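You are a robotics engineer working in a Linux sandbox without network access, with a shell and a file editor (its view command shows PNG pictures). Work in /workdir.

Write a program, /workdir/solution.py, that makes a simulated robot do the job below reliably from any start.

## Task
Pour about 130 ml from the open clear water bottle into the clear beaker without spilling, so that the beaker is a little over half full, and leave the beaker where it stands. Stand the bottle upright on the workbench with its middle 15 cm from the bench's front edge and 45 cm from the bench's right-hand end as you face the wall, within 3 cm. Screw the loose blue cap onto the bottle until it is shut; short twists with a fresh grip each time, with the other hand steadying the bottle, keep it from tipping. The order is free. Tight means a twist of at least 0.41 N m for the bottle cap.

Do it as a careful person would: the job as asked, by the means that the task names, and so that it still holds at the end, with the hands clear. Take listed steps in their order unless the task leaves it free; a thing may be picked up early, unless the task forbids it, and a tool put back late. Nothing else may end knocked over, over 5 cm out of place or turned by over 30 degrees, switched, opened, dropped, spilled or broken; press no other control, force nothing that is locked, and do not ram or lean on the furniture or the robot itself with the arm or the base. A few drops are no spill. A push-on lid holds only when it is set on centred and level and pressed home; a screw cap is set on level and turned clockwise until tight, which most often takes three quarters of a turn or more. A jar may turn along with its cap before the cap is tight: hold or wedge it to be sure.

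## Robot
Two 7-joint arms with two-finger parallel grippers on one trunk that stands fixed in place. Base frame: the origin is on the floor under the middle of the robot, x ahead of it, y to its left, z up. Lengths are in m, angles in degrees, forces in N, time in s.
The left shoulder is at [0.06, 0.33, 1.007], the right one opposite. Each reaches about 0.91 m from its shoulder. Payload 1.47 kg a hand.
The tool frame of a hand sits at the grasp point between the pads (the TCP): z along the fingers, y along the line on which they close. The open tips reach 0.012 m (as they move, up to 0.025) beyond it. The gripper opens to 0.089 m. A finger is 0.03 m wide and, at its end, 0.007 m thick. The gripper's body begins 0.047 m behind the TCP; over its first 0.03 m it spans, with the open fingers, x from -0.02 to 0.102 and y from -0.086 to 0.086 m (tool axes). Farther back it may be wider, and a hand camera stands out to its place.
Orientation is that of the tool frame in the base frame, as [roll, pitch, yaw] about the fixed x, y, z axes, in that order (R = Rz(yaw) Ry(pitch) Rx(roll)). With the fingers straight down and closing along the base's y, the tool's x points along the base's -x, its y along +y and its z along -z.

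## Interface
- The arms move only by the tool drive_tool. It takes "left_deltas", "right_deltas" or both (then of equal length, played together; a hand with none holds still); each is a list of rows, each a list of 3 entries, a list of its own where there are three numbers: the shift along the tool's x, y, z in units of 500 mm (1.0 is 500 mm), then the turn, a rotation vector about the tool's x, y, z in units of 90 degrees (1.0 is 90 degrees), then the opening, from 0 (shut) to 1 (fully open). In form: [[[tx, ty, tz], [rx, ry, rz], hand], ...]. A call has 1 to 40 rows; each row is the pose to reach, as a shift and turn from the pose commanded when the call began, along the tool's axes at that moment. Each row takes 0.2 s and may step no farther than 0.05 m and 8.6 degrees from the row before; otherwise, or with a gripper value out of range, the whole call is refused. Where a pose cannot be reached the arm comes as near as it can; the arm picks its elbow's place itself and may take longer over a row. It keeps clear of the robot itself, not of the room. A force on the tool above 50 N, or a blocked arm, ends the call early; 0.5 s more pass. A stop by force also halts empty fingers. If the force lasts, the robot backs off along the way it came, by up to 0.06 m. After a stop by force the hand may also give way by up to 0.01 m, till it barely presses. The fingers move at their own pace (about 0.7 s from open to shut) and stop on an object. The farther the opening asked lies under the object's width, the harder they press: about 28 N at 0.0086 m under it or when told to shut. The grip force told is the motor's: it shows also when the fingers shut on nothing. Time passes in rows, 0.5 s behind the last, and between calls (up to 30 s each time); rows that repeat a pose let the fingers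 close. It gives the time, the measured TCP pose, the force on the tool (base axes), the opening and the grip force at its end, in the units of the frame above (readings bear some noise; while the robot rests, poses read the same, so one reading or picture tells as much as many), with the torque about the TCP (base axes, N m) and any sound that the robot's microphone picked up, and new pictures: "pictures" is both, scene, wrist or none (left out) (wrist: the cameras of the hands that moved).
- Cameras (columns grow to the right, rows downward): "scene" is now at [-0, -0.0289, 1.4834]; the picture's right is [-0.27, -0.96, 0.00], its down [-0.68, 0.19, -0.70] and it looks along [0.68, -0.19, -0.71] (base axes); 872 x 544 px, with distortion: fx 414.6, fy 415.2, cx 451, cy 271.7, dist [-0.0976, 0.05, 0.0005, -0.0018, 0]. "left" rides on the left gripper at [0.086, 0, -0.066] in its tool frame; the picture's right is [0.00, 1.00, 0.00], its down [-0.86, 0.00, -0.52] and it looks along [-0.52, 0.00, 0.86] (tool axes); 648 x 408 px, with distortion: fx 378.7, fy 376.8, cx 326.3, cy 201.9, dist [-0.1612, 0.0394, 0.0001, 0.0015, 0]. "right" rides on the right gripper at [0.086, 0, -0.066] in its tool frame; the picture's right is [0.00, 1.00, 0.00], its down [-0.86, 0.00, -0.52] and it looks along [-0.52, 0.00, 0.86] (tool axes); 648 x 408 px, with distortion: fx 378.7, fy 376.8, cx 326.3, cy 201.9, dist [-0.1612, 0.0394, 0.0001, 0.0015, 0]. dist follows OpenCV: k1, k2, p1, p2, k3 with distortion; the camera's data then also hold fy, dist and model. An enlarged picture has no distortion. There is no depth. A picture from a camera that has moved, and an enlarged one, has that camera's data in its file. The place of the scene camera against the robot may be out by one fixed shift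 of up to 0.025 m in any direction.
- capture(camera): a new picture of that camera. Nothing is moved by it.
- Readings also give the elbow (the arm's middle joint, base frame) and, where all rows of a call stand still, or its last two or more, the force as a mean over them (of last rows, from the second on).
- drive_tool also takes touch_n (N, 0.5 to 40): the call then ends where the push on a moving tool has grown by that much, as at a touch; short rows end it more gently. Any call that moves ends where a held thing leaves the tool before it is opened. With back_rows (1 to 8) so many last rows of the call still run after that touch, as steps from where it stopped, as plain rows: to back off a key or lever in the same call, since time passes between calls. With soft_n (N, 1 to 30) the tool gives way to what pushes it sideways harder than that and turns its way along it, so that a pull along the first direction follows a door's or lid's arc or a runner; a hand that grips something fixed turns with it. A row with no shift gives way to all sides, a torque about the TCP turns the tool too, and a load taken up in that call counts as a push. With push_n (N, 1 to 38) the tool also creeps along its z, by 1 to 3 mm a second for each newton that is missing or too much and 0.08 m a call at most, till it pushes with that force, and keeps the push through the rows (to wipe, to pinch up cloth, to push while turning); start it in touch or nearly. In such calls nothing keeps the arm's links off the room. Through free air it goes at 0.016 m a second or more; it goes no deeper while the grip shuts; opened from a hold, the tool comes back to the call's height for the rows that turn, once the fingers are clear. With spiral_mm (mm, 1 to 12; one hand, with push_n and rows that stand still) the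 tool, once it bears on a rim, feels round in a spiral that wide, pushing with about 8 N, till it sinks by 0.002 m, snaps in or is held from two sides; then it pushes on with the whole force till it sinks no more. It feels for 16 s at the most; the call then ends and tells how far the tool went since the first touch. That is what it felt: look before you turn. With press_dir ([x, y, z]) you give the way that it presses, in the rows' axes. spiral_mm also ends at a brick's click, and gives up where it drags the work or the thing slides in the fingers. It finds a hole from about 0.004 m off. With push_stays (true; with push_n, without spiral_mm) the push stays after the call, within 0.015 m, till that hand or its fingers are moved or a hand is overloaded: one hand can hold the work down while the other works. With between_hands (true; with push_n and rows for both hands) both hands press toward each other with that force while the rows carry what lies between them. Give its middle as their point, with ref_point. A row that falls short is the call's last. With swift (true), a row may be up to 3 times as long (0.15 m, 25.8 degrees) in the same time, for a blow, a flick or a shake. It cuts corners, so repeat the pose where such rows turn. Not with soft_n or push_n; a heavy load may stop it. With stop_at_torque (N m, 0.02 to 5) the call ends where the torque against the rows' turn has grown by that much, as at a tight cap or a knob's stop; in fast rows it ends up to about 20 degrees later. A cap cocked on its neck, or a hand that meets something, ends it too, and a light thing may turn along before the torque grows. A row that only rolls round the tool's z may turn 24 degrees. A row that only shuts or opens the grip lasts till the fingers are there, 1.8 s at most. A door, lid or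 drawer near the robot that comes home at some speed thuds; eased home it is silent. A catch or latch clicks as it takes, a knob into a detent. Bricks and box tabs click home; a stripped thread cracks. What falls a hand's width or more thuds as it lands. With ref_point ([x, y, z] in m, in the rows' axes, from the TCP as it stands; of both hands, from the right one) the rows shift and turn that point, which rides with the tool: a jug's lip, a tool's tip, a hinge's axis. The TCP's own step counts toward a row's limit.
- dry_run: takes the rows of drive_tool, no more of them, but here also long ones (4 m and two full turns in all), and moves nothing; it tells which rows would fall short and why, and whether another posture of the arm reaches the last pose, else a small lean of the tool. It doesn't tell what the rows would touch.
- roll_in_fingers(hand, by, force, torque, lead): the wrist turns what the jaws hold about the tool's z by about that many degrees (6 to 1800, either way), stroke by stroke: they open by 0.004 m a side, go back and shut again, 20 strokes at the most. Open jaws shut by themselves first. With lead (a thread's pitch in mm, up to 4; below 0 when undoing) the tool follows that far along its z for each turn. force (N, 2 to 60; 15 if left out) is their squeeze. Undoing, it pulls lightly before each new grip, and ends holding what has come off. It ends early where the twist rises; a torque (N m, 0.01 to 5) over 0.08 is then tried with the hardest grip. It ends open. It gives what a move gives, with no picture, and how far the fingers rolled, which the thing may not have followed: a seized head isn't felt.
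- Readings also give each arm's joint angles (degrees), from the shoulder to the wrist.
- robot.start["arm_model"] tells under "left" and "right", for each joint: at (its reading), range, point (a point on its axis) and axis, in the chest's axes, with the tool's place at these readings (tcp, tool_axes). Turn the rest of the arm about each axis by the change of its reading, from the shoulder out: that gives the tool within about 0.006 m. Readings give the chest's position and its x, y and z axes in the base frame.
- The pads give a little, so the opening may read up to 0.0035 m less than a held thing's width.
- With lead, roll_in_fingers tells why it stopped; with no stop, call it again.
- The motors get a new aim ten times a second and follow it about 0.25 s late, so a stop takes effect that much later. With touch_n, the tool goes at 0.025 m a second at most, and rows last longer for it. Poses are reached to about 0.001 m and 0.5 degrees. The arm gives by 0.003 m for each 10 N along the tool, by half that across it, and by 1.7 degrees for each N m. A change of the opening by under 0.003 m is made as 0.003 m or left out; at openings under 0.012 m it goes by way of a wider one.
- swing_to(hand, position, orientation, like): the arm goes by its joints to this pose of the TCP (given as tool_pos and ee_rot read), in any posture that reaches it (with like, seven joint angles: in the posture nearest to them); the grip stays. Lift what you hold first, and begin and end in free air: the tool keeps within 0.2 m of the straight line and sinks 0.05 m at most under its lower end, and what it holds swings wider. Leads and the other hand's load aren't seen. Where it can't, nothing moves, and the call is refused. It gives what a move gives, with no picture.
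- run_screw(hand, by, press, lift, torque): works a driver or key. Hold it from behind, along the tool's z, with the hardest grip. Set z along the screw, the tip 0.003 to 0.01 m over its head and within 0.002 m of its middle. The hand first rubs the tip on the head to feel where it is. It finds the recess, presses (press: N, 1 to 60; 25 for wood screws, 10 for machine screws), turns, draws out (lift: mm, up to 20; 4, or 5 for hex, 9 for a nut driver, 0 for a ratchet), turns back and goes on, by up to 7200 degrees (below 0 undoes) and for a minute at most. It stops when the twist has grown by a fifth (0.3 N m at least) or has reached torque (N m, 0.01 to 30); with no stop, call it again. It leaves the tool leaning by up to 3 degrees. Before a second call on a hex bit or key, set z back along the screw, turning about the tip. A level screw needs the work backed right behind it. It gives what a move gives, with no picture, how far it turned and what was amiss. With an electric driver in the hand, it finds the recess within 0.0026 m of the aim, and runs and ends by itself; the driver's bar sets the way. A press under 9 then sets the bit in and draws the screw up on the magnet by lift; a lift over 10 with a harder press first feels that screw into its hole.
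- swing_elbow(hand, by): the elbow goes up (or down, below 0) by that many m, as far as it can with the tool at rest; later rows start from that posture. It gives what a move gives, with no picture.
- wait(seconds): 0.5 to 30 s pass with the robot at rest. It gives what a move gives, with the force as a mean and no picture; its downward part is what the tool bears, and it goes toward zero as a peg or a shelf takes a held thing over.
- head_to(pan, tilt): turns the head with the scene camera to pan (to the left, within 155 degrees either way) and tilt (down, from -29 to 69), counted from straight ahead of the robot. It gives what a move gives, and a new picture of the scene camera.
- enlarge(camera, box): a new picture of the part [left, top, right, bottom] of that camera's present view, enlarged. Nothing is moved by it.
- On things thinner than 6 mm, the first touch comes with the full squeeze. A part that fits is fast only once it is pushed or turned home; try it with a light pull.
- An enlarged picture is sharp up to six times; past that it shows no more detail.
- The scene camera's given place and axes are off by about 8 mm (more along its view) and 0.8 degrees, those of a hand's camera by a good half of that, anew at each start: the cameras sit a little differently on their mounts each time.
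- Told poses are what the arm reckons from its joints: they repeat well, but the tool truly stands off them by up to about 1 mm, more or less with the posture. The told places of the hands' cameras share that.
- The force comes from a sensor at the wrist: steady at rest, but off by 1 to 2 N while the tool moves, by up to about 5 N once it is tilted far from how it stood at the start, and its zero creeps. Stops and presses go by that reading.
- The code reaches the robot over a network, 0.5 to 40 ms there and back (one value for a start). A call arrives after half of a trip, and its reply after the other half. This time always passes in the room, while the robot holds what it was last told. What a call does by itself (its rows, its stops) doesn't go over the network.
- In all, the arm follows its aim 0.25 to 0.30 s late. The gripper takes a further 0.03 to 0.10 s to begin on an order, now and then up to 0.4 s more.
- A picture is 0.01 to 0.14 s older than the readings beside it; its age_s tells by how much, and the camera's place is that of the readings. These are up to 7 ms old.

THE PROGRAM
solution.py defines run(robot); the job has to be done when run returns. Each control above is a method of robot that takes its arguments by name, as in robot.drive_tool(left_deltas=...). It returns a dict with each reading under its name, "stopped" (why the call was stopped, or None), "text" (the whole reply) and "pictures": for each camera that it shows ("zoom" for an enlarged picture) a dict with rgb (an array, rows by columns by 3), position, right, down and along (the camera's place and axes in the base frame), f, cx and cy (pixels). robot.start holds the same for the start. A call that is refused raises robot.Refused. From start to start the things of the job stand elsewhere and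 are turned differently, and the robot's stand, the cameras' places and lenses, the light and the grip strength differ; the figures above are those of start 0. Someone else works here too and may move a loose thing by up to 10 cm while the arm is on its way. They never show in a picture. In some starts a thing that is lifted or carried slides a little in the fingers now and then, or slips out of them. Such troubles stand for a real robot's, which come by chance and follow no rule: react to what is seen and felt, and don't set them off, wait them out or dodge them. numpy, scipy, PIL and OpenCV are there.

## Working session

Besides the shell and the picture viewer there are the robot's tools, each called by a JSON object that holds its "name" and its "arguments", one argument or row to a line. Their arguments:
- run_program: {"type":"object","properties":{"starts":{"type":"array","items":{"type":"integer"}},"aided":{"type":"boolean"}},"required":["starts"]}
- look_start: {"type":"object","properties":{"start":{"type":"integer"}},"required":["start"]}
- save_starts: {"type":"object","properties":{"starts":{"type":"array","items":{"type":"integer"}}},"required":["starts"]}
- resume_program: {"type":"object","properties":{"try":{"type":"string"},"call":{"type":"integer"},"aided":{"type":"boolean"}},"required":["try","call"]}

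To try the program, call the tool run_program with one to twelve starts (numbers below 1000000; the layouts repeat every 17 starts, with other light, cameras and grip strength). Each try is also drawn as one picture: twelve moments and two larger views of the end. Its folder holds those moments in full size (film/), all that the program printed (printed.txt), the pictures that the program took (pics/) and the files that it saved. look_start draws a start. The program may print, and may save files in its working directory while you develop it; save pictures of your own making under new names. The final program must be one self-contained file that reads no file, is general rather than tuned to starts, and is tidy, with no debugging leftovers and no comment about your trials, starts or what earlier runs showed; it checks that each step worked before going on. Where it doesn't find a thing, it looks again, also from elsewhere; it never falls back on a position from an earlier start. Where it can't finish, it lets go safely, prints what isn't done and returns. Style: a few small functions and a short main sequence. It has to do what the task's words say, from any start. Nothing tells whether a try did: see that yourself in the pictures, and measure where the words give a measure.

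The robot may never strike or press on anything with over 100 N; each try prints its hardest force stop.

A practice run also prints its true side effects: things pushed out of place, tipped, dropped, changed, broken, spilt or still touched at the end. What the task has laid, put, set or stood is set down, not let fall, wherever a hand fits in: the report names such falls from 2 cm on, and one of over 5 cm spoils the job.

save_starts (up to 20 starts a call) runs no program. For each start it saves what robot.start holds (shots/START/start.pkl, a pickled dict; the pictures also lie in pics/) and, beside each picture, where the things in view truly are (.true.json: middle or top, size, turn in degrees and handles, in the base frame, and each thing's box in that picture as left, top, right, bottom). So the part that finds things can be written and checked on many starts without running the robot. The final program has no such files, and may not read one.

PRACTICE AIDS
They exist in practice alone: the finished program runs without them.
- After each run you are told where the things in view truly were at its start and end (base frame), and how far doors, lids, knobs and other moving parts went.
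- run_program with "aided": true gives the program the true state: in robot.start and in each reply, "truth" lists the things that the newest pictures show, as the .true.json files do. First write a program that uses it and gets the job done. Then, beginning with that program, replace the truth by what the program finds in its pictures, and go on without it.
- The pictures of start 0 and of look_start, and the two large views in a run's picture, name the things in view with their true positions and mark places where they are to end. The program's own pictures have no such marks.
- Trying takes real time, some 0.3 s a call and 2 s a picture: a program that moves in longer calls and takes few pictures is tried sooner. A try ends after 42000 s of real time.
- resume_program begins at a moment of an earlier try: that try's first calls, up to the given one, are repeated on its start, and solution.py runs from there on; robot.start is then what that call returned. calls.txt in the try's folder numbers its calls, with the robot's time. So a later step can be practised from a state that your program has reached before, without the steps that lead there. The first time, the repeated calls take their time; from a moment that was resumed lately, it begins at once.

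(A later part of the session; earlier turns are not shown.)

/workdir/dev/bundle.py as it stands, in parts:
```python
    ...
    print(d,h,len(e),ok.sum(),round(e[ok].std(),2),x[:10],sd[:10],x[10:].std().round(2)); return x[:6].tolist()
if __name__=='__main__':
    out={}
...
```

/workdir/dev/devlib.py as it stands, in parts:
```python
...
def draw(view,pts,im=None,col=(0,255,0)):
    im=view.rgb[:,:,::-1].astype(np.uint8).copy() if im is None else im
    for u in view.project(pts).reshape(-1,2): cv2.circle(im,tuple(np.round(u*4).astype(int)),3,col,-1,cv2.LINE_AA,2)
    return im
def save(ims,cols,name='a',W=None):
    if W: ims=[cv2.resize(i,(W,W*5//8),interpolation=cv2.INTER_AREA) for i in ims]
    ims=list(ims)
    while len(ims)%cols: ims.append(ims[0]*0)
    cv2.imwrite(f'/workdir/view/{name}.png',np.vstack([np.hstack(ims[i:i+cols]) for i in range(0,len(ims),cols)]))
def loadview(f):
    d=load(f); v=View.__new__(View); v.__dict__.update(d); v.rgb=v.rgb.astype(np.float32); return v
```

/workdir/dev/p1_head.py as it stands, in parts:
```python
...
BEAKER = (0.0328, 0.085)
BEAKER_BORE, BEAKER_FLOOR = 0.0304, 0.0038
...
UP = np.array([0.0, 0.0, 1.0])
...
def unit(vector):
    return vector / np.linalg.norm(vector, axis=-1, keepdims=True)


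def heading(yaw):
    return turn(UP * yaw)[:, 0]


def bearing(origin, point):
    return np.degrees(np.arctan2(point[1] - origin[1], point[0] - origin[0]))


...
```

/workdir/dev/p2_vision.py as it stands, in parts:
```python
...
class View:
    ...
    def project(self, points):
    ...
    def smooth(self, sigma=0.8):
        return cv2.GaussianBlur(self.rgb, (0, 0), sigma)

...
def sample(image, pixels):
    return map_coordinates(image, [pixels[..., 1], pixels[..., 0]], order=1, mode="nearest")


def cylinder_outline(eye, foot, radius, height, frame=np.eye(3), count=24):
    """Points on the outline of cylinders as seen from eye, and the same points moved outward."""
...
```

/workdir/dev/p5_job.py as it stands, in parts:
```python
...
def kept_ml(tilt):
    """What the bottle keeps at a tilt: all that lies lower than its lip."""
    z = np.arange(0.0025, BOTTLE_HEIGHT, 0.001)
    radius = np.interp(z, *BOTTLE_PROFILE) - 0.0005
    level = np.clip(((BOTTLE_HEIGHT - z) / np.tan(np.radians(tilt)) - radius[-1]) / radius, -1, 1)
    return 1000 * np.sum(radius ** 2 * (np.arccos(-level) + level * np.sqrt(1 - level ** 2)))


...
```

```bash
cd /workdir/dev; cat p6_cap.py hooks.py devlib.py sumlog.py mont.py; nproc
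```

```text
# ---------------------------------------------------------------- the cap

def look_at_cap(rig, job, axes, height):
    """Look again from above; True if the cap is about where it was."""
    rig.move("left", job.cap + UP * height, axes)
    cap = find_cap(rig.view("left"), job.cap, 0.12, 0.001)
    if cap is None:
        rest(rig, "left")
        job.cap = search_cap(rig, job)
        return False
    job.cap, moved = on_bench(job, cap), apart(cap, job.cap)
    return moved < 0.02


def take_cap(rig, job):
    for _ in range(5):
        axes = downward(-80)
        if all(look_at_cap(rig, job, axes, height) for height in (0.14, 0.06)):
            rig.opening["left"] = 0.7
            rig.move("left", job.cap + UP * CAP_GRIP, speed=0.05)
            rig.grip("left", 0.0)
            if 0.029 < rig.width("left") < 0.038:
                job.holding.add("cap")
                rig.shift("left", UP * 0.03, 0.06)
                return
            rig.grip("left", 1.0)
    raise Failed("the cap could not be picked up")


def cap_in_hand(rig, view):
    """The foot of the cap in the left hand, in the base frame."""
    place, axes = rig.pose("left")
    slides = np.mgrid[-0.012:0.0121:0.001, 0:1, -0.004:0.0121:0.001].reshape(3, -1).T @ axes.T
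    return first_found([find_held(view, place - UP * CAP_GRIP, np.eye(3), CAP, slides)], "cap in the hand")


def seat_cap(rig, job):
    """Line the cap up with the bottle's collar by eye, and set it onto the neck by feel."""
    over = job.bottle + UP * (BOTTLE_HEIGHT + CAP_GRIP + 0.04)
    rig.move("left", over + 0.17 * job.along, speed=0.06)
    for _ in range(3):
        rig.move("left", over, downward(-120), 0.12)
        view = rig.view("left")
        job.bottle = on_bench(job, first_found([find_bottle(view, job.bottle, 0.02, 0.001)], "bottle's neck"))
        hold = rig.pose("left")[0] - cap_in_hand(rig, view)
        mouth = job.bottle + hold + UP * BOTTLE_HEIGHT
        rig.move("left", mouth + UP * 0.006, speed=0.04)
        rig.lower("left", mouth[2] - 0.016, 3)
        L('hold',hold,'bottle',job.bottle,'depth',mouth[2]-rig.pose('left')[0][2]); show(rig,'touch','left')
        rig.view("left")
        if mouth[2] - rig.pose("left")[0][2] < 0.006:
            rig.drive("left", [rig.pose("left")] * 3, push_n=5, spiral_mm=3)
            L('spiral',[l for l in rig.now['text'].split('\n') if 'first touch' in l],mouth[2]-rig.pose('left')[0][2]); show(rig,'spiral','left')
            rig.view("left")
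        if mouth[2] - rig.pose("left")[0][2] >= 0.006:
            return
        rig.shift("left", UP * 0.02, 0.04)
    raise Failed("the cap did not go onto the neck")


def screw_cap(rig, job):
    """Twist the seated cap on, with a fresh grip for each stroke, until it is tight."""
    job.holding.discard("cap")
    rig.grip("left", 0.55)
    rig.move("left", job.bottle + UP * (BOTTLE_HEIGHT + 0.018), speed=0.03)
    rolled = 0.0
    for _ in range(2):
        reply = rig.call("roll_in_fingers", hand="left", by=600, force=15, torque=TWIST, lead=3)
        rolled += float(reply["fingers rolled"])
        L('rolled',reply["fingers rolled"],reply['strokes'],reply['stopped']); show(rig,'rolled','left')
        if reply["stopped"]:
            break
    rig.grip("left", 1.0)
    rig.shift("left", UP * 0.04, 0.06)
    find_bottle(rig.view("left"), job.bottle, 0.02, 0.005, True)


def cap_bottle(rig, job):
    if "bottle" not in job.holding:
        take_bottle(rig, job)
    if apart(rig.pose("right")[0], job.cap) < 0.2:
        carry(rig, job, *beside_beaker(job))
    take_cap(rig, job)
    spot = work_spot(job)
    rig.move("left", waiting_place(job) + UP * (CAP_GRIP + 0.03), speed=0.12)
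    move_bottle(rig, job, spot)
    regrip(rig, job, LOW_GRIP)
    seat_cap(rig, job)
    screw_cap(rig, job)
    job.capped = True
    rest(rig, "left")


def waiting_place(job):
    """Where the cap waits for the bottle: to its left, well inside the bench's edge."""
    return work_spot(job) + 0.19 * job.along + 0.065 * np.cross(job.along, UP)


# ---------------------------------------------------------------- the whole job

def stand_bottle(rig, job):
    goal = job.place(GOAL_FROM_FRONT, GOAL_FROM_END)
    for _ in range(3):
        if "bottle" not in job.holding:
            take_bottle(rig, job)
        move_bottle(rig, job, goal)
        release_bottle(rig, job)
        look_at_bottle(rig, job, bearing([0, 0], rig.pose("right")[1][:, 2]), 0.11, 0.19)
        if apart(job.bottle, goal) < 0.012:
            rest(rig, "right")
            return
    raise Failed("the bottle does not stand at its place")


def put_down_cap(rig, job):
    """Return a held cap to the bench; one that sits on the bottle's neck is left there."""
    place = rig.pose("left")[0]
    on_neck = apart(place, job.bottle) < 0.02 and place[2] < job.corner[2] + BOTTLE_HEIGHT + CAP_GRIP - 0.003
    if 0.025 < rig.width("left") < 0.04 and not on_neck:
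        job.cap = waiting_place(job)
        rig.move("left", job.cap + UP * (place[2] - job.corner[2]))
        rig.move("left", job.cap + UP * (CAP_GRIP + 0.02), speed=0.1)
        rig.lower("left", job.cap[2] + CAP_GRIP - 0.004, 4)
    job.holding.discard("cap")
    rig.grip("left", 1.0)


def put_down_bottle(rig, job):
    """Stand a held bottle on the bench, also one that has slipped and hangs by its neck."""
    rig.call("wait", seconds=1)
    if 0.02 < rig.width("right") < 0.075:
        if rig.pose("right")[1][2, 0] < 0.99:
            right_bottle(rig, job)
        if rig.width("right") < 0.05:
            job.ring = np.zeros(3)
        place, axes = rig.pose("right")
        inside = min((place - job.corner) @ side for side in (job.along, np.cross(job.along, UP))) > 0.04
        free = inside and room(job, place, bearing([0, 0], axes[:, 2]), 0.0) > 0.01
        if not free and apart(place, job.bottle) > 0.015:
            carry(rig, job, work_spot(job), easy_yaw(work_spot(job)))
        set_down(rig, job)
    if rig.opening["right"] < 1:
        release_bottle(rig, job)


def let_go(rig, job):
    """Put down what the hands hold and bring them to rest."""
    for hand, put_down in (("left", put_down_cap), ("right", put_down_bottle)):
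        with suppress(Failed, rig.robot.Refused):
            put_down(rig, job)
            rest(rig, hand)


def attempt(step, rig, job):
    """Do a step, starting afresh when it fails; returns the last trouble if it never works."""
    for _ in range(5):
        try:
            return step(rig, job)
        except (Failed, rig.robot.Refused) as trouble:
            reason = str(trouble)
            L('ATTEMPT FAILED',step.__name__,reason)
            if job.bottle is not None:
                let_go(rig, job)
    return reason


def run(robot):
    rig, job = Rig(robot), Job()
    steps = [(survey, "finding the things"), (pour, "pouring the water"),
             (cap_bottle, "capping the bottle"), (stand_bottle, "standing the bottle at its place")]
    for done, (step, _) in enumerate(steps):
        reason = attempt(step, rig, job)
        if reason:
            print(f"Stopped, as {reason}. Not done: {', '.join(name for _, name in steps[done:])}.")
            return
    print(f"Done: about {job.poured:.0f} ml poured, the cap tight and the bottle at its place.")


# ---- development hooks
import pickle,sys
np.set_printoptions(precision=4,suppress=True,linewidth=200)
LOG=[]; DBG=[]
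def L(*a):
    if not LOG: LOG.append(open('log.txt','w'))
    print(*a,file=LOG[0],flush=True)
def show(rig,tag,h):
    r=rig.now; L(tag,h,'t',r['time'],r[h+'_tool_pos'],'q',[round(x) for x in r[h+'_joint angles']],'F',r[h+'_ft_force'],'g',r[h+'_grip_width'],r['stopped'] or '')
_view=Rig.view; COUNT=[0]; JOB=[]
def view(self,camera,*a,**k):
    v=_view(self,camera,*a,**k); COUNT[0]+=1
    tag=getattr(self,'tag',None) or sys._getframe(1).f_code.co_name
    d=dict(v.__dict__); d['rgb']=v.rgb.astype(np.uint8); d['r']={k:x for k,x in self.now.items() if k not in('pictures','arm_model','text')}; d['args']=a; d['mount']=self.mount
    d['job']=dict(JOB[0].__dict__) if JOB else None
    pickle.dump(d,open(f'{COUNT[0]:03d}_{camera}_{tag}.pkl','wb')); return v
Rig.view=view
_ji=Job.__init__
def ji(self): _ji(self); JOB.append(self)
Job.__init__=ji
_call=Rig.call; NC=[0]
def call(self,name,**k):
    r=_call(self,name,**k)
    if r.get('stopped'): L('   STOP',name,r['time'],r['stopped'][:170])
    if r.get('sound') or 'heard' in r.get('text',''): L('   SOUND',r.get('sound'))
    return r
Rig.call=call
def _fmt(x):
    if isinstance(x,np.ndarray): return str(np.round(x*1000,1)) if x.ndim==1 else '..'
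    if isinstance(x,tuple): return '('+' '.join(_fmt(y) for y in x)+')'
    if isinstance(x,float): return '%.3f'%x
    return str(x)
def _wrap(n,hand):
    f=globals()[n]
    def g(*a,**k):
        try: r=f(*a,**k)
        except Exception as e: L(n,'RAISED',repr(e)[:200]); raise
        extra=''
        if n=='check_hold': extra=_fmt(a[1].ring)+' tilt %.1f'%np.degrees(np.arccos(np.clip(a[0].pose('right')[1][2,0],-1,1)))
        if n!='find_held':
            d=' '.join('%.2f'%x for x in sorted(DBG)[::-1][:2]); DBG.clear()
            if hand: w=a[0].now; extra+=' t%.1f %s q%s g%.4f'%(w['time'],_fmt(np.array(w[hand+'_tool_pos'])),[round(x) for x in w[hand+'_joint angles']],w[hand+'_grip_width'])
            L('#%d'%COUNT[0],n,_fmt(r),d,extra)
        return r
    globals()[n]=g
for n,h in dict(find_corner=0,find_bottle=0,find_beaker=0,find_cap=0,fit_mount=0,take_bottle='right',check_hold='right',carry='right',set_down='right',watch_beaker='left',weigh_water=0,regrip='right',take_cap='left',seat_cap='left',screw_cap='left',read_beaker=0,cap_in_hand='left').items():
    if n in globals(): _wrap(n,h)
_run=run
def run(robot):
    _rig=[]; _ri=Rig.__init__
    def ri(self,r): _ri(self,r); _rig.append(self)
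    Rig.__init__=ri
    _run(robot)
    rig,job=_rig[0],JOB[0]
    if job.beaker is not None:
        if 1:
          with suppress(Exception): rig.move('right',np.array([.45,-.15,1.2])); rig.swing=None; robot.swing_to(hand='right',position=[.38,-.52,1.15],orientation=[180,0,110])
        rig.tag='end'; rig.view('scene',job.beaker+UP*.04,0.06)
        L('goal',job.place(.15,.45),'time',rig.now['time'])
import sys,glob,pickle,os,time
src=''.join(open(f).read() for f in sorted(glob.glob('/workdir/dev/p[0-9]_*.py')))
exec(compile(src,'sol','exec'))
np.set_printoptions(precision=2,suppress=True,linewidth=220)
def load(f): return pickle.load(open(f,'rb'))
def toolpose(r,h): return np.array(r[h+'_tool_pos']),Rotation.from_euler('xyz',r[h+'_ee_rot'],degrees=True).as_matrix()
def handview(c,h,mount):
    p,_=toolpose(c['r'],h); R=np.c_[c['right'],c['down'],c['along']]@CAMERA_AXES.T
    return View(c,p+R@mount[0],R@mount[1])
def plain(c): return View(c,np.array(c['position']),np.c_[c['right'],c['down'],c['along']])
def draw(view,pts,im=None,col=(0,255,0)):
    im=view.rgb[:,:,::-1].astype(np.uint8).copy() if im is None else im
    for u in view.project(pts).reshape(-1,2): cv2.circle(im,tuple(np.round(u*4).astype(int)),3,col,-1,cv2.LINE_AA,2)
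    return im
def save(ims,cols,name='a',W=None):
    if W: ims=[cv2.resize(i,(W,W*5//8),interpolation=cv2.INTER_AREA) for i in ims]
    ims=list(ims)
    while len(ims)%cols: ims.append(ims[0]*0)
    cv2.imwrite(f'/workdir/view/{name}.png',np.vstack([np.hstack(ims[i:i+cols]) for i in range(0,len(ims),cols)]))
def loadview(f):
    d=load(f); v=View.__new__(View); v.__dict__.update(d); v.rgb=v.rgb.astype(np.float32); return v
import sys,glob,re
for d in sorted(glob.glob(f'/workdir/runs/{sys.argv[1]}_*'),key=lambda s:int(s.split('start')[1])):
    t=open(d+'/log.txt').read().split('\n'); o=[]
    lv=[l.split()[4] for l in t if l.startswith('pour tilt')]
    ring=[re.search(r'\[(.*?)\]',l).group(1).split() for l in t if 'check_hold None' in l]
    ch=[];last=None
    for r,l in zip(ring,[l for l in t if 'check_hold None' in l]):
        v=(float(r[0]),float(r[2]))
        if last is None or abs(v[0]-last[0])+abs(v[1]-last[1])>2.5: ch.append('%.0f/%.0f@%s'%(*v,re.search(r'tilt (\d+)',l).group(1)))
        last=v
    fin=[l.split()[2:4] for l in t if ' read_beaker ' in l][-1:]
    print('==',d.split('/')[-1],'W',[l.split()[2][:3] for l in t if 'weigh_water' in l],'lv',' '.join(x.replace('None','-').split('.')[0] for x in lv),'fin',fin,'ring',ch)
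    for l in t:
        if l.startswith('ATTEMPT'): print('   ',l[15:130])
        if l.startswith(('hold','spiral [','rolled ')) and 'left t' not in l: print('   ',re.sub(r' +',' ',l.replace('the left tool went since the first touch','').replace('the twist at the wrist rose to the torque asked for','TQ'))[:110])
    print('   ',[l for l in t if l.startswith('goal')],open(d+'/printed.txt').read()[-150:].strip())
import cv2,numpy as np,pickle,glob,sys,os
d=sys.argv[1]; keys=sys.argv[2].split(','); cols=int(sys.argv[3]) if len(sys.argv)>3 else 3; W=int(sys.argv[4]) if len(sys.argv)>4 else 400
ims=[]
for k in keys:
    for f in sorted(glob.glob(f'{d}/{k}*.pkl')):
        im=cv2.resize(pickle.load(open(f,'rb'))['rgb'][:,:,::-1],(W,W*5//8),interpolation=cv2.INTER_AREA); cv2.putText(im,os.path.basename(f)[:-4],(5,16),0,0.5,(0,255,255),1); ims.append(im)
while len(ims)%cols: ims.append(ims[0]*0)
cv2.imwrite('/workdir/view/a.png',np.vstack([np.hstack(ims[i:i+cols]) for i in range(0,len(ims),cols)]))
2
```

```bash
cd /workdir/dev; for s in 17 18 20 21 22 24; do echo start $s; ls ../runs/011_start$s/*left_beaker_view.pkl | wc -l; grep -E 'pour tilt|weigh|watch_beaker' ../runs/011_start$s/log.txt | head -24 | cut -c1-150; done; ls ../runs; ls ../runs/011_start18 | grep -v pkl
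```

```text
start 17
21
#8 weigh_water 301.381  
#9 watch_beaker None   t58.2 [ 567.6  -89.7 1057.7] q[18, 28, 27, 72, -3, 68, 148] g0.0889
#14 weigh_water 264.004  
#15 watch_beaker None   t138.3 [ 569.3  -93.  1055.6] q[19, 29, 25, 71, -3, 68, 148] g0.0889
pour tilt 77.21 level None poured 0.0 total 264.0
pour tilt 78.41 level None poured 0.0 total 264.0
pour tilt 79.61 level None poured 0.0 total 264.0
pour tilt 80.81 level None poured 0.0 total 264.0
pour tilt 82.01 level None poured 0.0 total 264.0
pour tilt 83.21 level 38.5 poured 38.5 total 300.0
pour tilt 84.41 level 48.0 poured 48.0 total 286.8
pour tilt 85.59 level 64.5 poured 64.5 total 281.2
pour tilt 86.40 level 84.0 poured 84.0 total 285.5
pour tilt 86.78 level 99.0 poured 99.0 total 293.5
pour tilt 86.93 level 107.5 poured 107.5 total 299.2
pour tilt 87.08 level 114.0 poured 114.0 total 303.0
pour tilt 87.23 level 121.0 poured 121.0 total 307.2
pour tilt 87.38 level 121.0 poured 121.0 total 304.4
pour tilt 87.53 level None poured 123.7 total 304.4
pour tilt 87.68 level None poured 126.5 total 304.4
pour tilt 87.83 level None poured 129.2 total 304.4
start 18
53
#8 weigh_water 396.522  
#9 watch_beaker None   t56.4 [ 607.2 -137.  1072.1] q[24, 43, 23, 48, 4, 74, 132] g0.0888
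pour tilt 68.75 level None poured 0.0 total 396.5
pour tilt 69.95 level None poured 0.0 total 396.5
pour tilt 71.15 level None poured 0.0 total 396.5
pour tilt 72.35 level None poured 0.0 total 396.5
pour tilt 73.55 level None poured 0.0 total 396.5
pour tilt 74.75 level None poured 0.0 total 396.5
pour tilt 75.95 level None poured 8.8 total 396.5
pour tilt 77.15 level None poured 26.7 total 396.5
pour tilt 78.35 level None poured 46.5 total 396.5
pour tilt 79.55 level None poured 67.4 total 396.5
pour tilt 80.30 level None poured 80.9 total 396.5
pour tilt 80.74 level None poured 89.0 total 396.5
pour tilt 81.01 level None poured 93.9 total 396.5
pour tilt 81.17 level 16.0 poured 16.0 total 315.7
pour tilt 82.37 level 12.0 poured 12.0 total 289.3
pour tilt 83.57 level 16.0 poured 16.0 total 270.7
pour tilt 84.77 level None poured 38.6 total 270.7
pour tilt 85.97 level None poured 61.2 total 270.7
pour tilt 86.85 level None poured 77.6 total 270.7
pour tilt 87.37 level None poured 87.2 total 270.7
pour tilt 87.68 level 15.5 poured 15.5 total 193.4
pour tilt 88.88 level 13.0 poured 13.0 total 169.3
start 20
24
#8 weigh_water 274.198  
#9 watch_beaker None   t54.4 [ 561.9  -48.5 1055.6] q[14, 20, 25, 83, 0, 64, 149] g0.0890
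pour tilt 76.66 level None poured 0.0 total 274.2
pour tilt 77.86 level None poured 0.0 total 274.2
pour tilt 79.06 level None poured 0.0 total 274.2
pour tilt 80.26 level None poured 0.0 total 274.2
#25 weigh_water 226.627  
#26 watch_beaker None   t141.8 [ 561.2  -50.2 1057.3] q[13, 20, 27, 83, -1, 64, 149] g0.0890
pour tilt 79.20 level None poured 0.0 total 226.6
pour tilt 80.40 level None poured 0.0 total 226.6
pour tilt 81.60 level 49.5 poured 49.5 total 341.2
pour tilt 82.74 level 52.0 poured 52.0 total 322.3
pour tilt 83.83 level 58.0 poured 58.0 total 307.8
pour tilt 84.79 level 68.0 poured 68.0 total 299.7
pour tilt 85.52 level 80.5 poured 80.5 total 298.5
pour tilt 85.98 level 93.5 poured 93.5 total 302.9
pour tilt 86.14 level 104.0 poured 104.0 total 310.3
pour tilt 86.29 level 111.5 poured 111.5 total 315.0
pour tilt 86.44 level 116.5 poured 116.5 total 317.2
pour tilt 86.59 level 121.5 poured 121.5 total 319.4
pour tilt 86.74 level 123.0 poured 123.0 total 318.2
pour tilt 86.89 level 126.5 poured 126.5 total 318.9
pour tilt 87.04 level 130.5 poured 130.5 total 320.1
start 21
312
#8 weigh_water 284.391  
#9 watch_beaker None   t55.1 [ 738.4   68.9 1080.2] q[6, 44, 15, 46, 15, 74, 123] g0.0888
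pour tilt 76.11 level None poured 0.0 total 284.4
pour tilt 77.31 level None poured 0.0 total 284.4
pour tilt 78.51 level None poured 0.0 total 284.4
pour tilt 79.71 level None poured 0.0 total 284.4
pour tilt 80.91 level None poured 0.0 total 284.4
pour tilt 82.11 level None poured 2.3 total 284.4
pour tilt 83.31 level 29.0 poured 29.0 total 288.6
pour tilt 84.51 level 38.5 poured 38.5 total 275.4
pour tilt 85.71 level 57.5 poured 57.5 total 271.8
pour tilt 86.68 level 72.0 poured 72.0 total 268.3
pour tilt 87.32 level 93.0 poured 93.0 total 277.4
pour tilt 87.50 level 101.5 poured 101.5 total 282.7
pour tilt 87.65 level None poured 104.2 total 282.7
pour tilt 87.80 level None poured 107.0 total 282.7
pour tilt 87.95 level 96.0 poured 96.0 total 269.0
pour tilt 88.10 level 96.0 poured 96.0 total 266.3
pour tilt 88.25 level 96.5 poured 96.5 total 264.1
pour tilt 88.40 level 96.5 poured 96.5 total 261.4
pour tilt 88.55 level 96.0 poured 96.0 total 258.2
pour tilt 88.70 level 96.5 poured 96.5 total 256.0
pour tilt 88.85 level 96.5 poured 96.5 total 253.3
pour tilt 89.00 level 97.0 poured 97.0 total 251.2
start 22
18
#8 weigh_water 280.994  
#9 watch_beaker None   t75.6 [ 629.3  -29.3 1057.8] q[16, 31, 20, 66, -1, 70, 146] g0.0889
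pour tilt 76.30 level None poured 0.0 total 281.0
pour tilt 77.50 level None poured 0.0 total 281.0
pour tilt 78.70 level None poured 0.0 total 281.0
pour tilt 79.90 level None poured 0.0 total 281.0
pour tilt 81.10 level None poured 0.0 total 281.0
pour tilt 82.30 level 22.0 poured 22.0 total 300.7
pour tilt 83.50 level 33.5 poured 33.5 total 289.6
pour tilt 84.70 level 48.0 poured 48.0 total 281.4
pour tilt 85.87 level 67.5 poured 67.5 total 278.8
pour tilt 86.62 level 84.0 poured 84.0 total 281.4
pour tilt 87.00 level 100.0 poured 100.0 total 290.4
pour tilt 87.15 level 109.5 poured 109.5 total 297.2
pour tilt 87.30 level 116.5 poured 116.5 total 301.4
pour tilt 87.45 level 120.5 poured 120.5 total 302.7
pour tilt 87.60 level 127.0 poured 127.0 total 306.4
start 24
17
#8 weigh_water 267.402  
#9 watch_beaker None   t55.0 [ 649.    -5.7 1056.4] q[15, 33, 19, 64, 0, 71, 144] g0.0887
pour tilt 77.03 level None poured 0.0 total 267.4
pour tilt 78.23 level None poured 0.0 total 267.4
pour tilt 79.43 level None poured 0.0 total 267.4
pour tilt 80.63 level None poured 0.0 total 267.4
pour tilt 81.83 level None poured 0.0 total 267.4
pour tilt 83.03 level 33.0 poured 33.0 total 297.9
pour tilt 84.23 level 43.5 poured 43.5 total 285.8
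pour tilt 85.43 level 57.5 poured 57.5 total 277.2
pour tilt 86.40 level 79.0 poured 79.0 total 280.6
pour tilt 86.88 level 96.0 poured 96.0 total 288.5
pour tilt 87.03 level 109.0 poured 109.0 total 298.7
pour tilt 87.18 level 114.0 poured 114.0 total 301.0
pour tilt 87.33 level 121.5 poured 121.5 total 305.7
pour tilt 87.48 level 128.0 poured 128.0 total 309.5
002_start0
003_start3
004_start3
005_start21
005_start25
005_start29
006_start17
006_start18
006_start21
006_start22
006_start23
006_start24
006_start25
006_start28
006_start31
007_start18
007_start21
007_start25
008_start20
008_start25
009_start20
009_start25
010_start20
011_start17
011_start18
011_start20
011_start21
011_start22
011_start24
calls.txt
film
film.png
log.txt
pics
printed.txt
solution.py
```

```bash
cd /workdir/dev; cat > seq.py <<'EOF'
import sys,glob,pickle,cv2,numpy as np
from devlib import *
def upright(v,foot,W=240,H=300,img=None):
    # resample so that beaker axis is vertical
    c=foot+UP*0.045; d=unit(c-v.place); r=unit(np.cross(d,UP)); dn=np.cross(d,r)
    xs,ys=np.meshgrid(np.linspace(-.044,.044,W),np.linspace(-.055,.055,H))
    pts=c+xs[...,None]*r+ys[...,None]*dn
    px=v.project(pts).astype(np.float32)
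    return cv2.remap(v.rgb if img is None else img,px[...,0],px[...,1],cv2.INTER_AREA)
if __name__=='__main__':
    ims=[]
    for a in sys.argv[1:]:
        d,idx=a.split(':'); fs=sorted(glob.glob(f'/workdir/runs/{d}/*left_beaker_view.pkl'))
        for i in map(int,idx.split(',')):
            v=loadview(fs[i]); im=upright(v,loadview(fs[1]).job['beaker'])[:,:,::-1].astype(np.uint8).copy()
            cv2.putText(im,f'{d[-2:]}:{i}',(4,14),0,.5,(0,255,255),1); ims.append(im)
    save(ims,6)
EOF
python3 seq.py 011_start18:1,13,16,19,21,23 011_start21:1,8,10,12,15,22 011_start22:1,7,9,11,14,17
```

```text
(no output)
```

View /workdir/view/a.png

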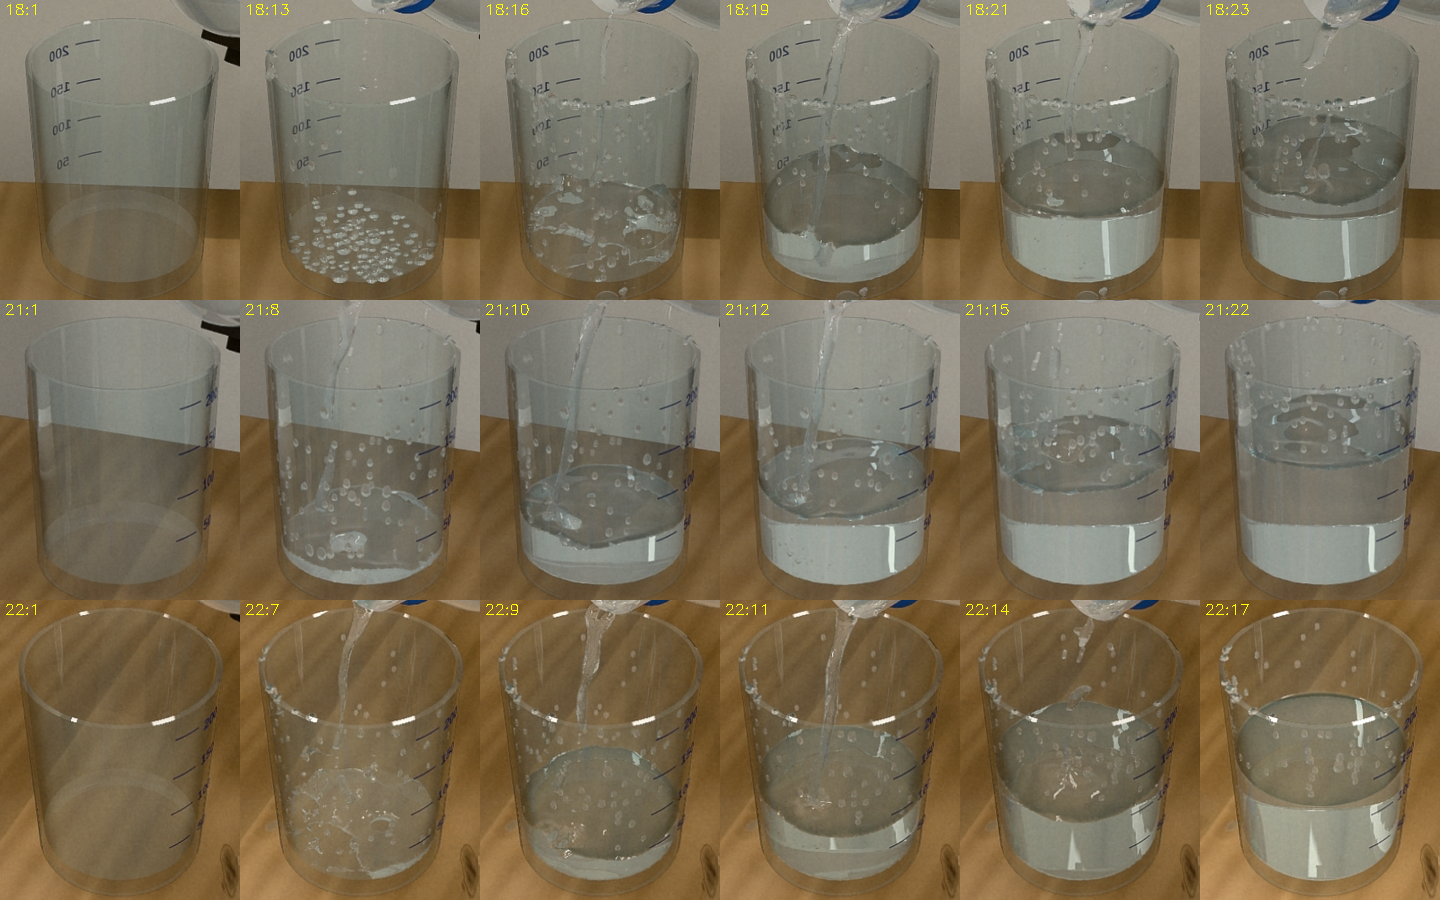

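```bash
cd /workdir/dev; cat > prof.py <<'EOF'
from devlib import *
import matplotlib; matplotlib.use('Agg'); import matplotlib.pyplot as plt
DBG=[]
def seqs():
    out={}
    for d,ref,last in (('011_start17',None,None),('011_start18',1,30),('011_start20',None,None),('011_start21',1,30),('011_start22',1,None),('011_start24',1,None),('008_start25',None,None),('009_start25',None,None)):
        fs=sorted(glob.glob(f'/workdir/runs/{d}/*left_beaker_view.pkl'))
        if not fs: continue
        vs=[loadview(f) for f in fs[:last]]
        # split at changes of camera place / box
        groups=[[vs[0]]]
        for a,b in zip(vs,vs[1:]):
            if np.abs(a.centre-b.centre).max()>0.01 or np.abs(a.place-b.place).max()>5e-4: groups.append([])
            groups[-1].append(b)
        g=max(groups,key=len)
        out[d]=g
    return out
if __name__=='__main__':
    S=seqs(); fig,ax=plt.subplots(2,len(S),figsize=(16,8))
    amounts=np.arange(0,230,1.0); heights=BEAKER_FLOOR+amounts*1e-6/(np.pi*BEAKER_BORE**2)
    for k,(d,g) in enumerate(S.items()):
        e=g[0]; foot=g[-1].job['beaker']; A=[];B=[]
        ang=np.radians(bearing(e.place,foot)+np.linspace(-60,60,41)); ring=BEAKER_BORE*np.stack([np.cos(ang),np.sin(ang),0*ang],-1)
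        le=np.log(e.smooth(1.5)+8)
        for v in g[1:]:
            lf=np.log(v.smooth(1.5)+8); ch=lf-le
            D=np.linalg.norm(ch,axis=-1)
            A.append(np.median(sample(D,v.project(foot+ring+heights[:,None,None]*UP)),1))
            lum=lf.mean(-1)
            f=lambda dz: sample(lum,v.project(foot-ring+(heights+dz)[:,None,None]*UP))
            B.append(np.median(f(-.001)-f(.001),1))
        ax[0,k].imshow(np.array(A).T,origin='lower',aspect='auto',vmin=0,vmax=.25,interpolation='nearest'); ax[0,k].set_title(d)
        ax[1,k].imshow(np.array(B).T,origin='lower',aspect='auto',vmin=-.15,vmax=.15,cmap='RdBu_r',interpolation='nearest')
    plt.tight_layout(); plt.savefig('/workdir/view/a.png',dpi=90)
EOF
python3 prof.py
```

```text
Traceback (most recent call last):
  File "/workdir/dev/prof.py", line 2, in <module>
    import matplotlib; matplotlib.use('Agg'); import matplotlib.pyplot as plt
    ^^^^^^^^^^^^^^^^^
ModuleNotFoundError: No module named 'matplotlib'
```

View /workdir/view/a.png

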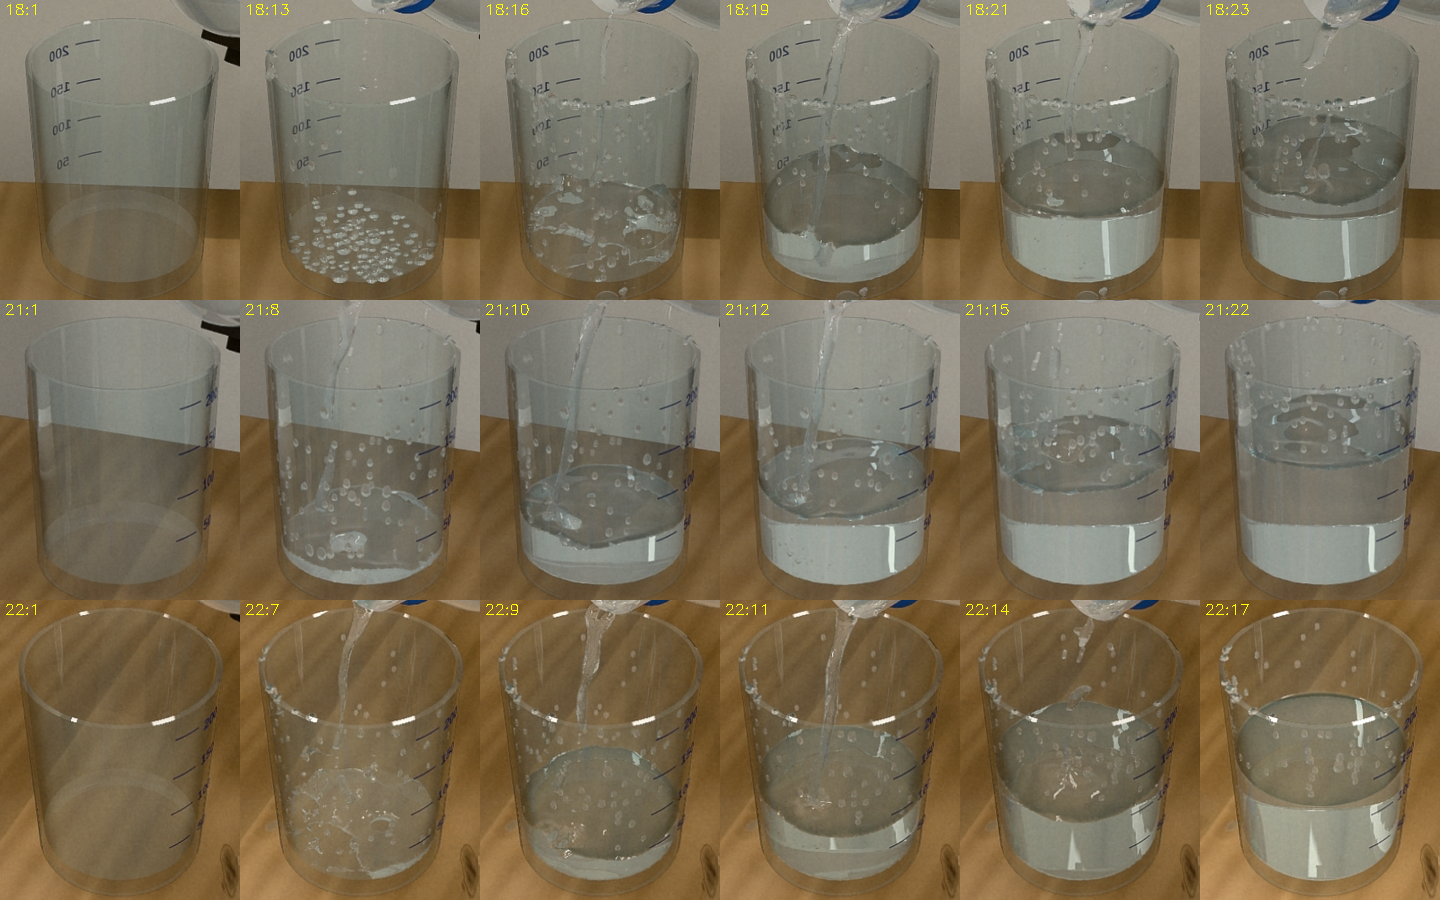

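```bash
cd /workdir/dev; python3 - <<'EOF'
s=open('prof.py').read()
s=s.replace("import matplotlib; matplotlib.use('Agg'); import matplotlib.pyplot as plt\n","")
s=s.replace("S=seqs(); fig,ax=plt.subplots(2,len(S),figsize=(16,8))","S=seqs(); top=[];bot=[]")
i=s.index("        ax[0,k]")
s=s[:i]+'''        top.append(heat(np.array(A).T,0,.25,d)); bot.append(heat(np.array(B).T,-.15,.15,''))
    cv2.imwrite('/workdir/view/a.png',np.vstack([np.hstack(top),np.hstack(bot)]))
'''
s=s.replace("if __name__","""def heat(a,lo,hi,t,w=8):
    im=cv2.applyColorMap((np.clip((a[::-1]-lo)/(hi-lo),0,1)*255).astype(np.uint8),cv2.COLORMAP_TURBO)
    im=cv2.resize(im,(a.shape[1]*w,345),interpolation=cv2.INTER_NEAREST); im=np.pad(im,((0,4),(0,6),(0,0)))
    for ml in (50,100,130,150,200): y=int(345-ml*1.5); im[y,-6:]=255
    cv2.putText(im,t[-7:],(2,14),0,.5,(255,255,255),1); return im
if __name__""")
open('prof.py','w').write(s)
EOF
python3 prof.py
```

```text
(no output)
```

View /workdir/view/a.png

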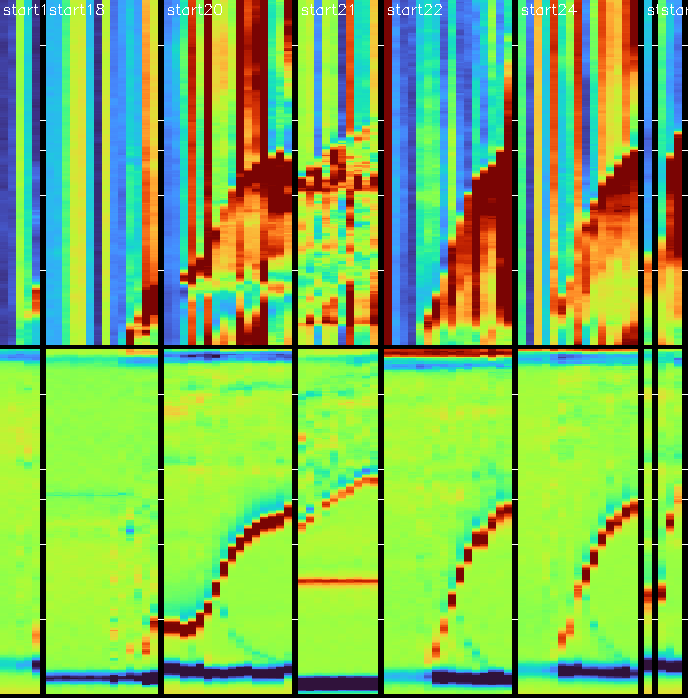

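```bash
cd /workdir/dev; python3 - <<'EOF'
s=open('prof.py').read()
s=s.replace("np.abs(a.centre-b.centre).max()>0.01 or np.abs(a.place-b.place).max()>5e-4","np.abs(a.place-b.place).max()>1e-3 or np.abs(a.job['beaker']-b.job['beaker']).max()>1e-5")
i=s.index("        le=np.log"); j=s.index("        top.append")
s=s[:i]+'''        far=foot+ring+heights[:,None,None]*UP
        around=foot+UP*0.04+np.array([[x,y,z] for x,y in np.outer([-.041,-.038,.038,.041],heading(bearing(e.place,foot)+90)[:2]) for z in np.linspace(-.04,.03,30)])
        def col(v,p): 
            im=np.log(v.smooth(1.5)+8); px=v.project(p); return np.stack([sample(im[...,c],px) for c in range(3)],-1)
        e0=col(e,far); ea=col(e,around)
        for v in g[1:]:
            gain=np.median(col(v,around)-ea,0)
            D=np.linalg.norm(col(v,far)-e0-gain,axis=-1)
            A.append(np.median(D,1))
            lum=np.log(v.smooth(1.5)+8).mean(-1)
            f=lambda dz: sample(lum,v.project(foot-ring+(heights+dz)[:,None,None]*UP))
            B.append(np.median(f(-.001)-f(.001),1))
'''+s[j:]
open('prof.py','w').write(s)
EOF
python3 prof.py
```

```text
(no output)
```

View /workdir/view/a.png

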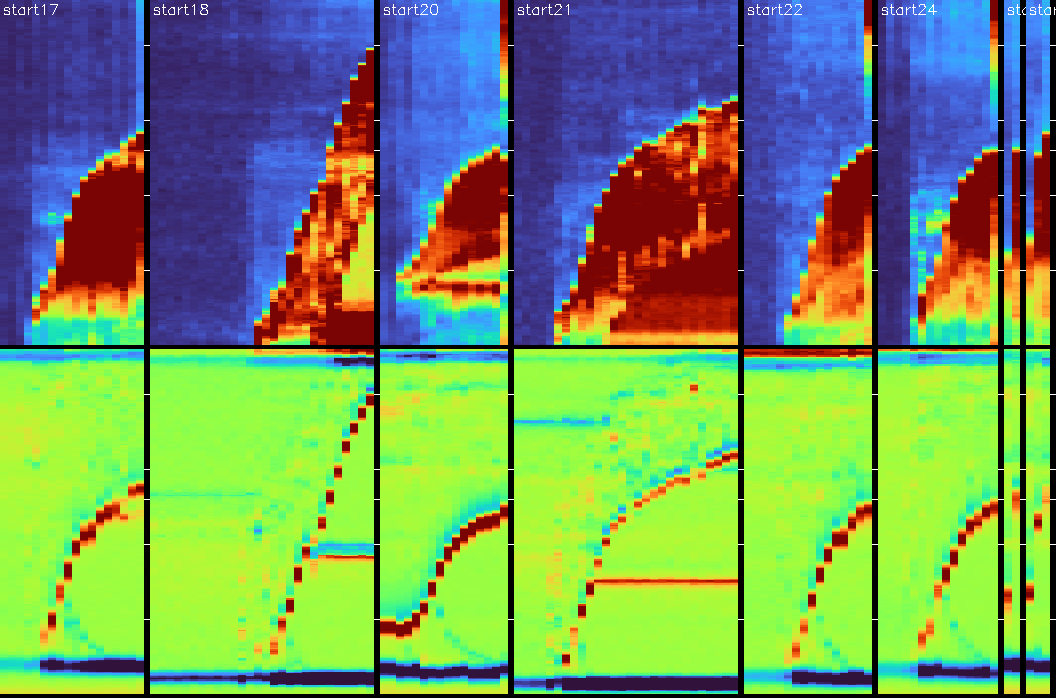

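```bash
cd /workdir/dev; grep -n -B3 -A3 'RAISED' ../runs/011_start17/log.txt | cut -c1-170 | head -20; grep -n -B4 -A3 'RAISED' ../runs/011_start20/log.txt | cut -c1-170| head -24; ls ../runs/011_start17/*.pkl | head -14 | xargs -n1 basename | tr '\n' ' '; python3 - <<'EOF'
from devlib import *
for t in (60,65,70,75,80,82,84,86,88,90,92,94,96,98): print(t,round(kept_ml(t)),end='; ')
import cv2
ims=[]
for f in ['011_start17/010','011_start17/011','011_start17/012','011_start18/010','011_start18/011','011_start18/012','011_start20/020','011_start20/022','011_start20/023']:
    g=sorted(glob.glob('/workdir/runs/'+f+'*.pkl'))[0]; v=loadview(g)
    im=draw(v,cylinder_outline(v.place,v.job['beaker'],*BEAKER,count=12)[0]); cv2.putText(im,g[-40:],(5,20),0,.7,(0,255,255),2); ims.append(im)
save(ims,3,W=480)
EOF
```

```text
17-#9 find_beaker [ 604.4 -209.8  850. ] 0.09 
18-#9 watch_beaker None   t58.2 [ 567.6  -89.7 1057.7] q[18, 28, 27, 72, -3, 68, 148] g0.0889
19-#10 check_hold None 0.71 [75.6 -0.   2.1] tilt 0.2 t58.2 [ 553.  -326.1 1089.9] q[15, -23, -2, 150, -131, 50, 142] g0.0612
20:check_hold RAISED Failed("the bottle's collar is not to be seen in the hand")
21-ATTEMPT FAILED pour the bottle's collar is not to be seen in the hand
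22-#12 carry None 0.37 0.37  t84.0 [ 608.   201.9 1091. ] q[34, 29, 21, 92, -132, 47, 131] g0.0607
23-   STOP drive_tool 90.8 stopped in row 22 (right hand): the force on the tool changed by as much as was asked; the commanded pose now lies on the row's line, as far al
30-pour tilt 79.06 level None poured 0.0 total 274.2
31-#20 check_hold None 0.54 [64.9 -0.  -5.7] tilt 80.1 t65.5 [ 586.7 -243.5  956.8] q[18, 7, 8, 145, -132, 71, 79] g0.0611
32-#21 read_beaker None 0.00 
33-pour tilt 80.26 level None poured 0.0 total 274.2
34:check_hold RAISED Failed("the bottle's collar is not to be seen in the hand")
35-ATTEMPT FAILED pour the bottle's collar is not to be seen in the hand
36-#23 carry None 0.38 0.38  t88.7 [ 608.8  140.6 1090.3] q[32, 21, 19, 102, -132, 48, 135] g0.0608
37-   STOP drive_tool 95.6 stopped in row 22 (right hand): the force on the tool changed by as much as was asked; the commanded pose now lies on the row's line, as far al
001_scene_from_head.pkl 002_scene_findings.pkl 003_scene_findings.pkl 004_scene_findings.pkl 005_scene_findings.pkl 006_right_from_hand.pkl 007_right_look_at_bottle.pkl 008_right_look_at_bottle.pkl 009_left_beaker_view.pkl 010_right_check_hold.pkl 011_right_check_hold.pkl 012_right_check_hold.pkl 013_right_look_at_bottle.pkl 014_right_look_at_bottle.pkl 60 469; 65 452; 70 426; 75 380; 80 301; 82 264; 84 227; 86 189; 88 152; 90 117; 92 84; 94 54; 96 31; 98 16; 
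```

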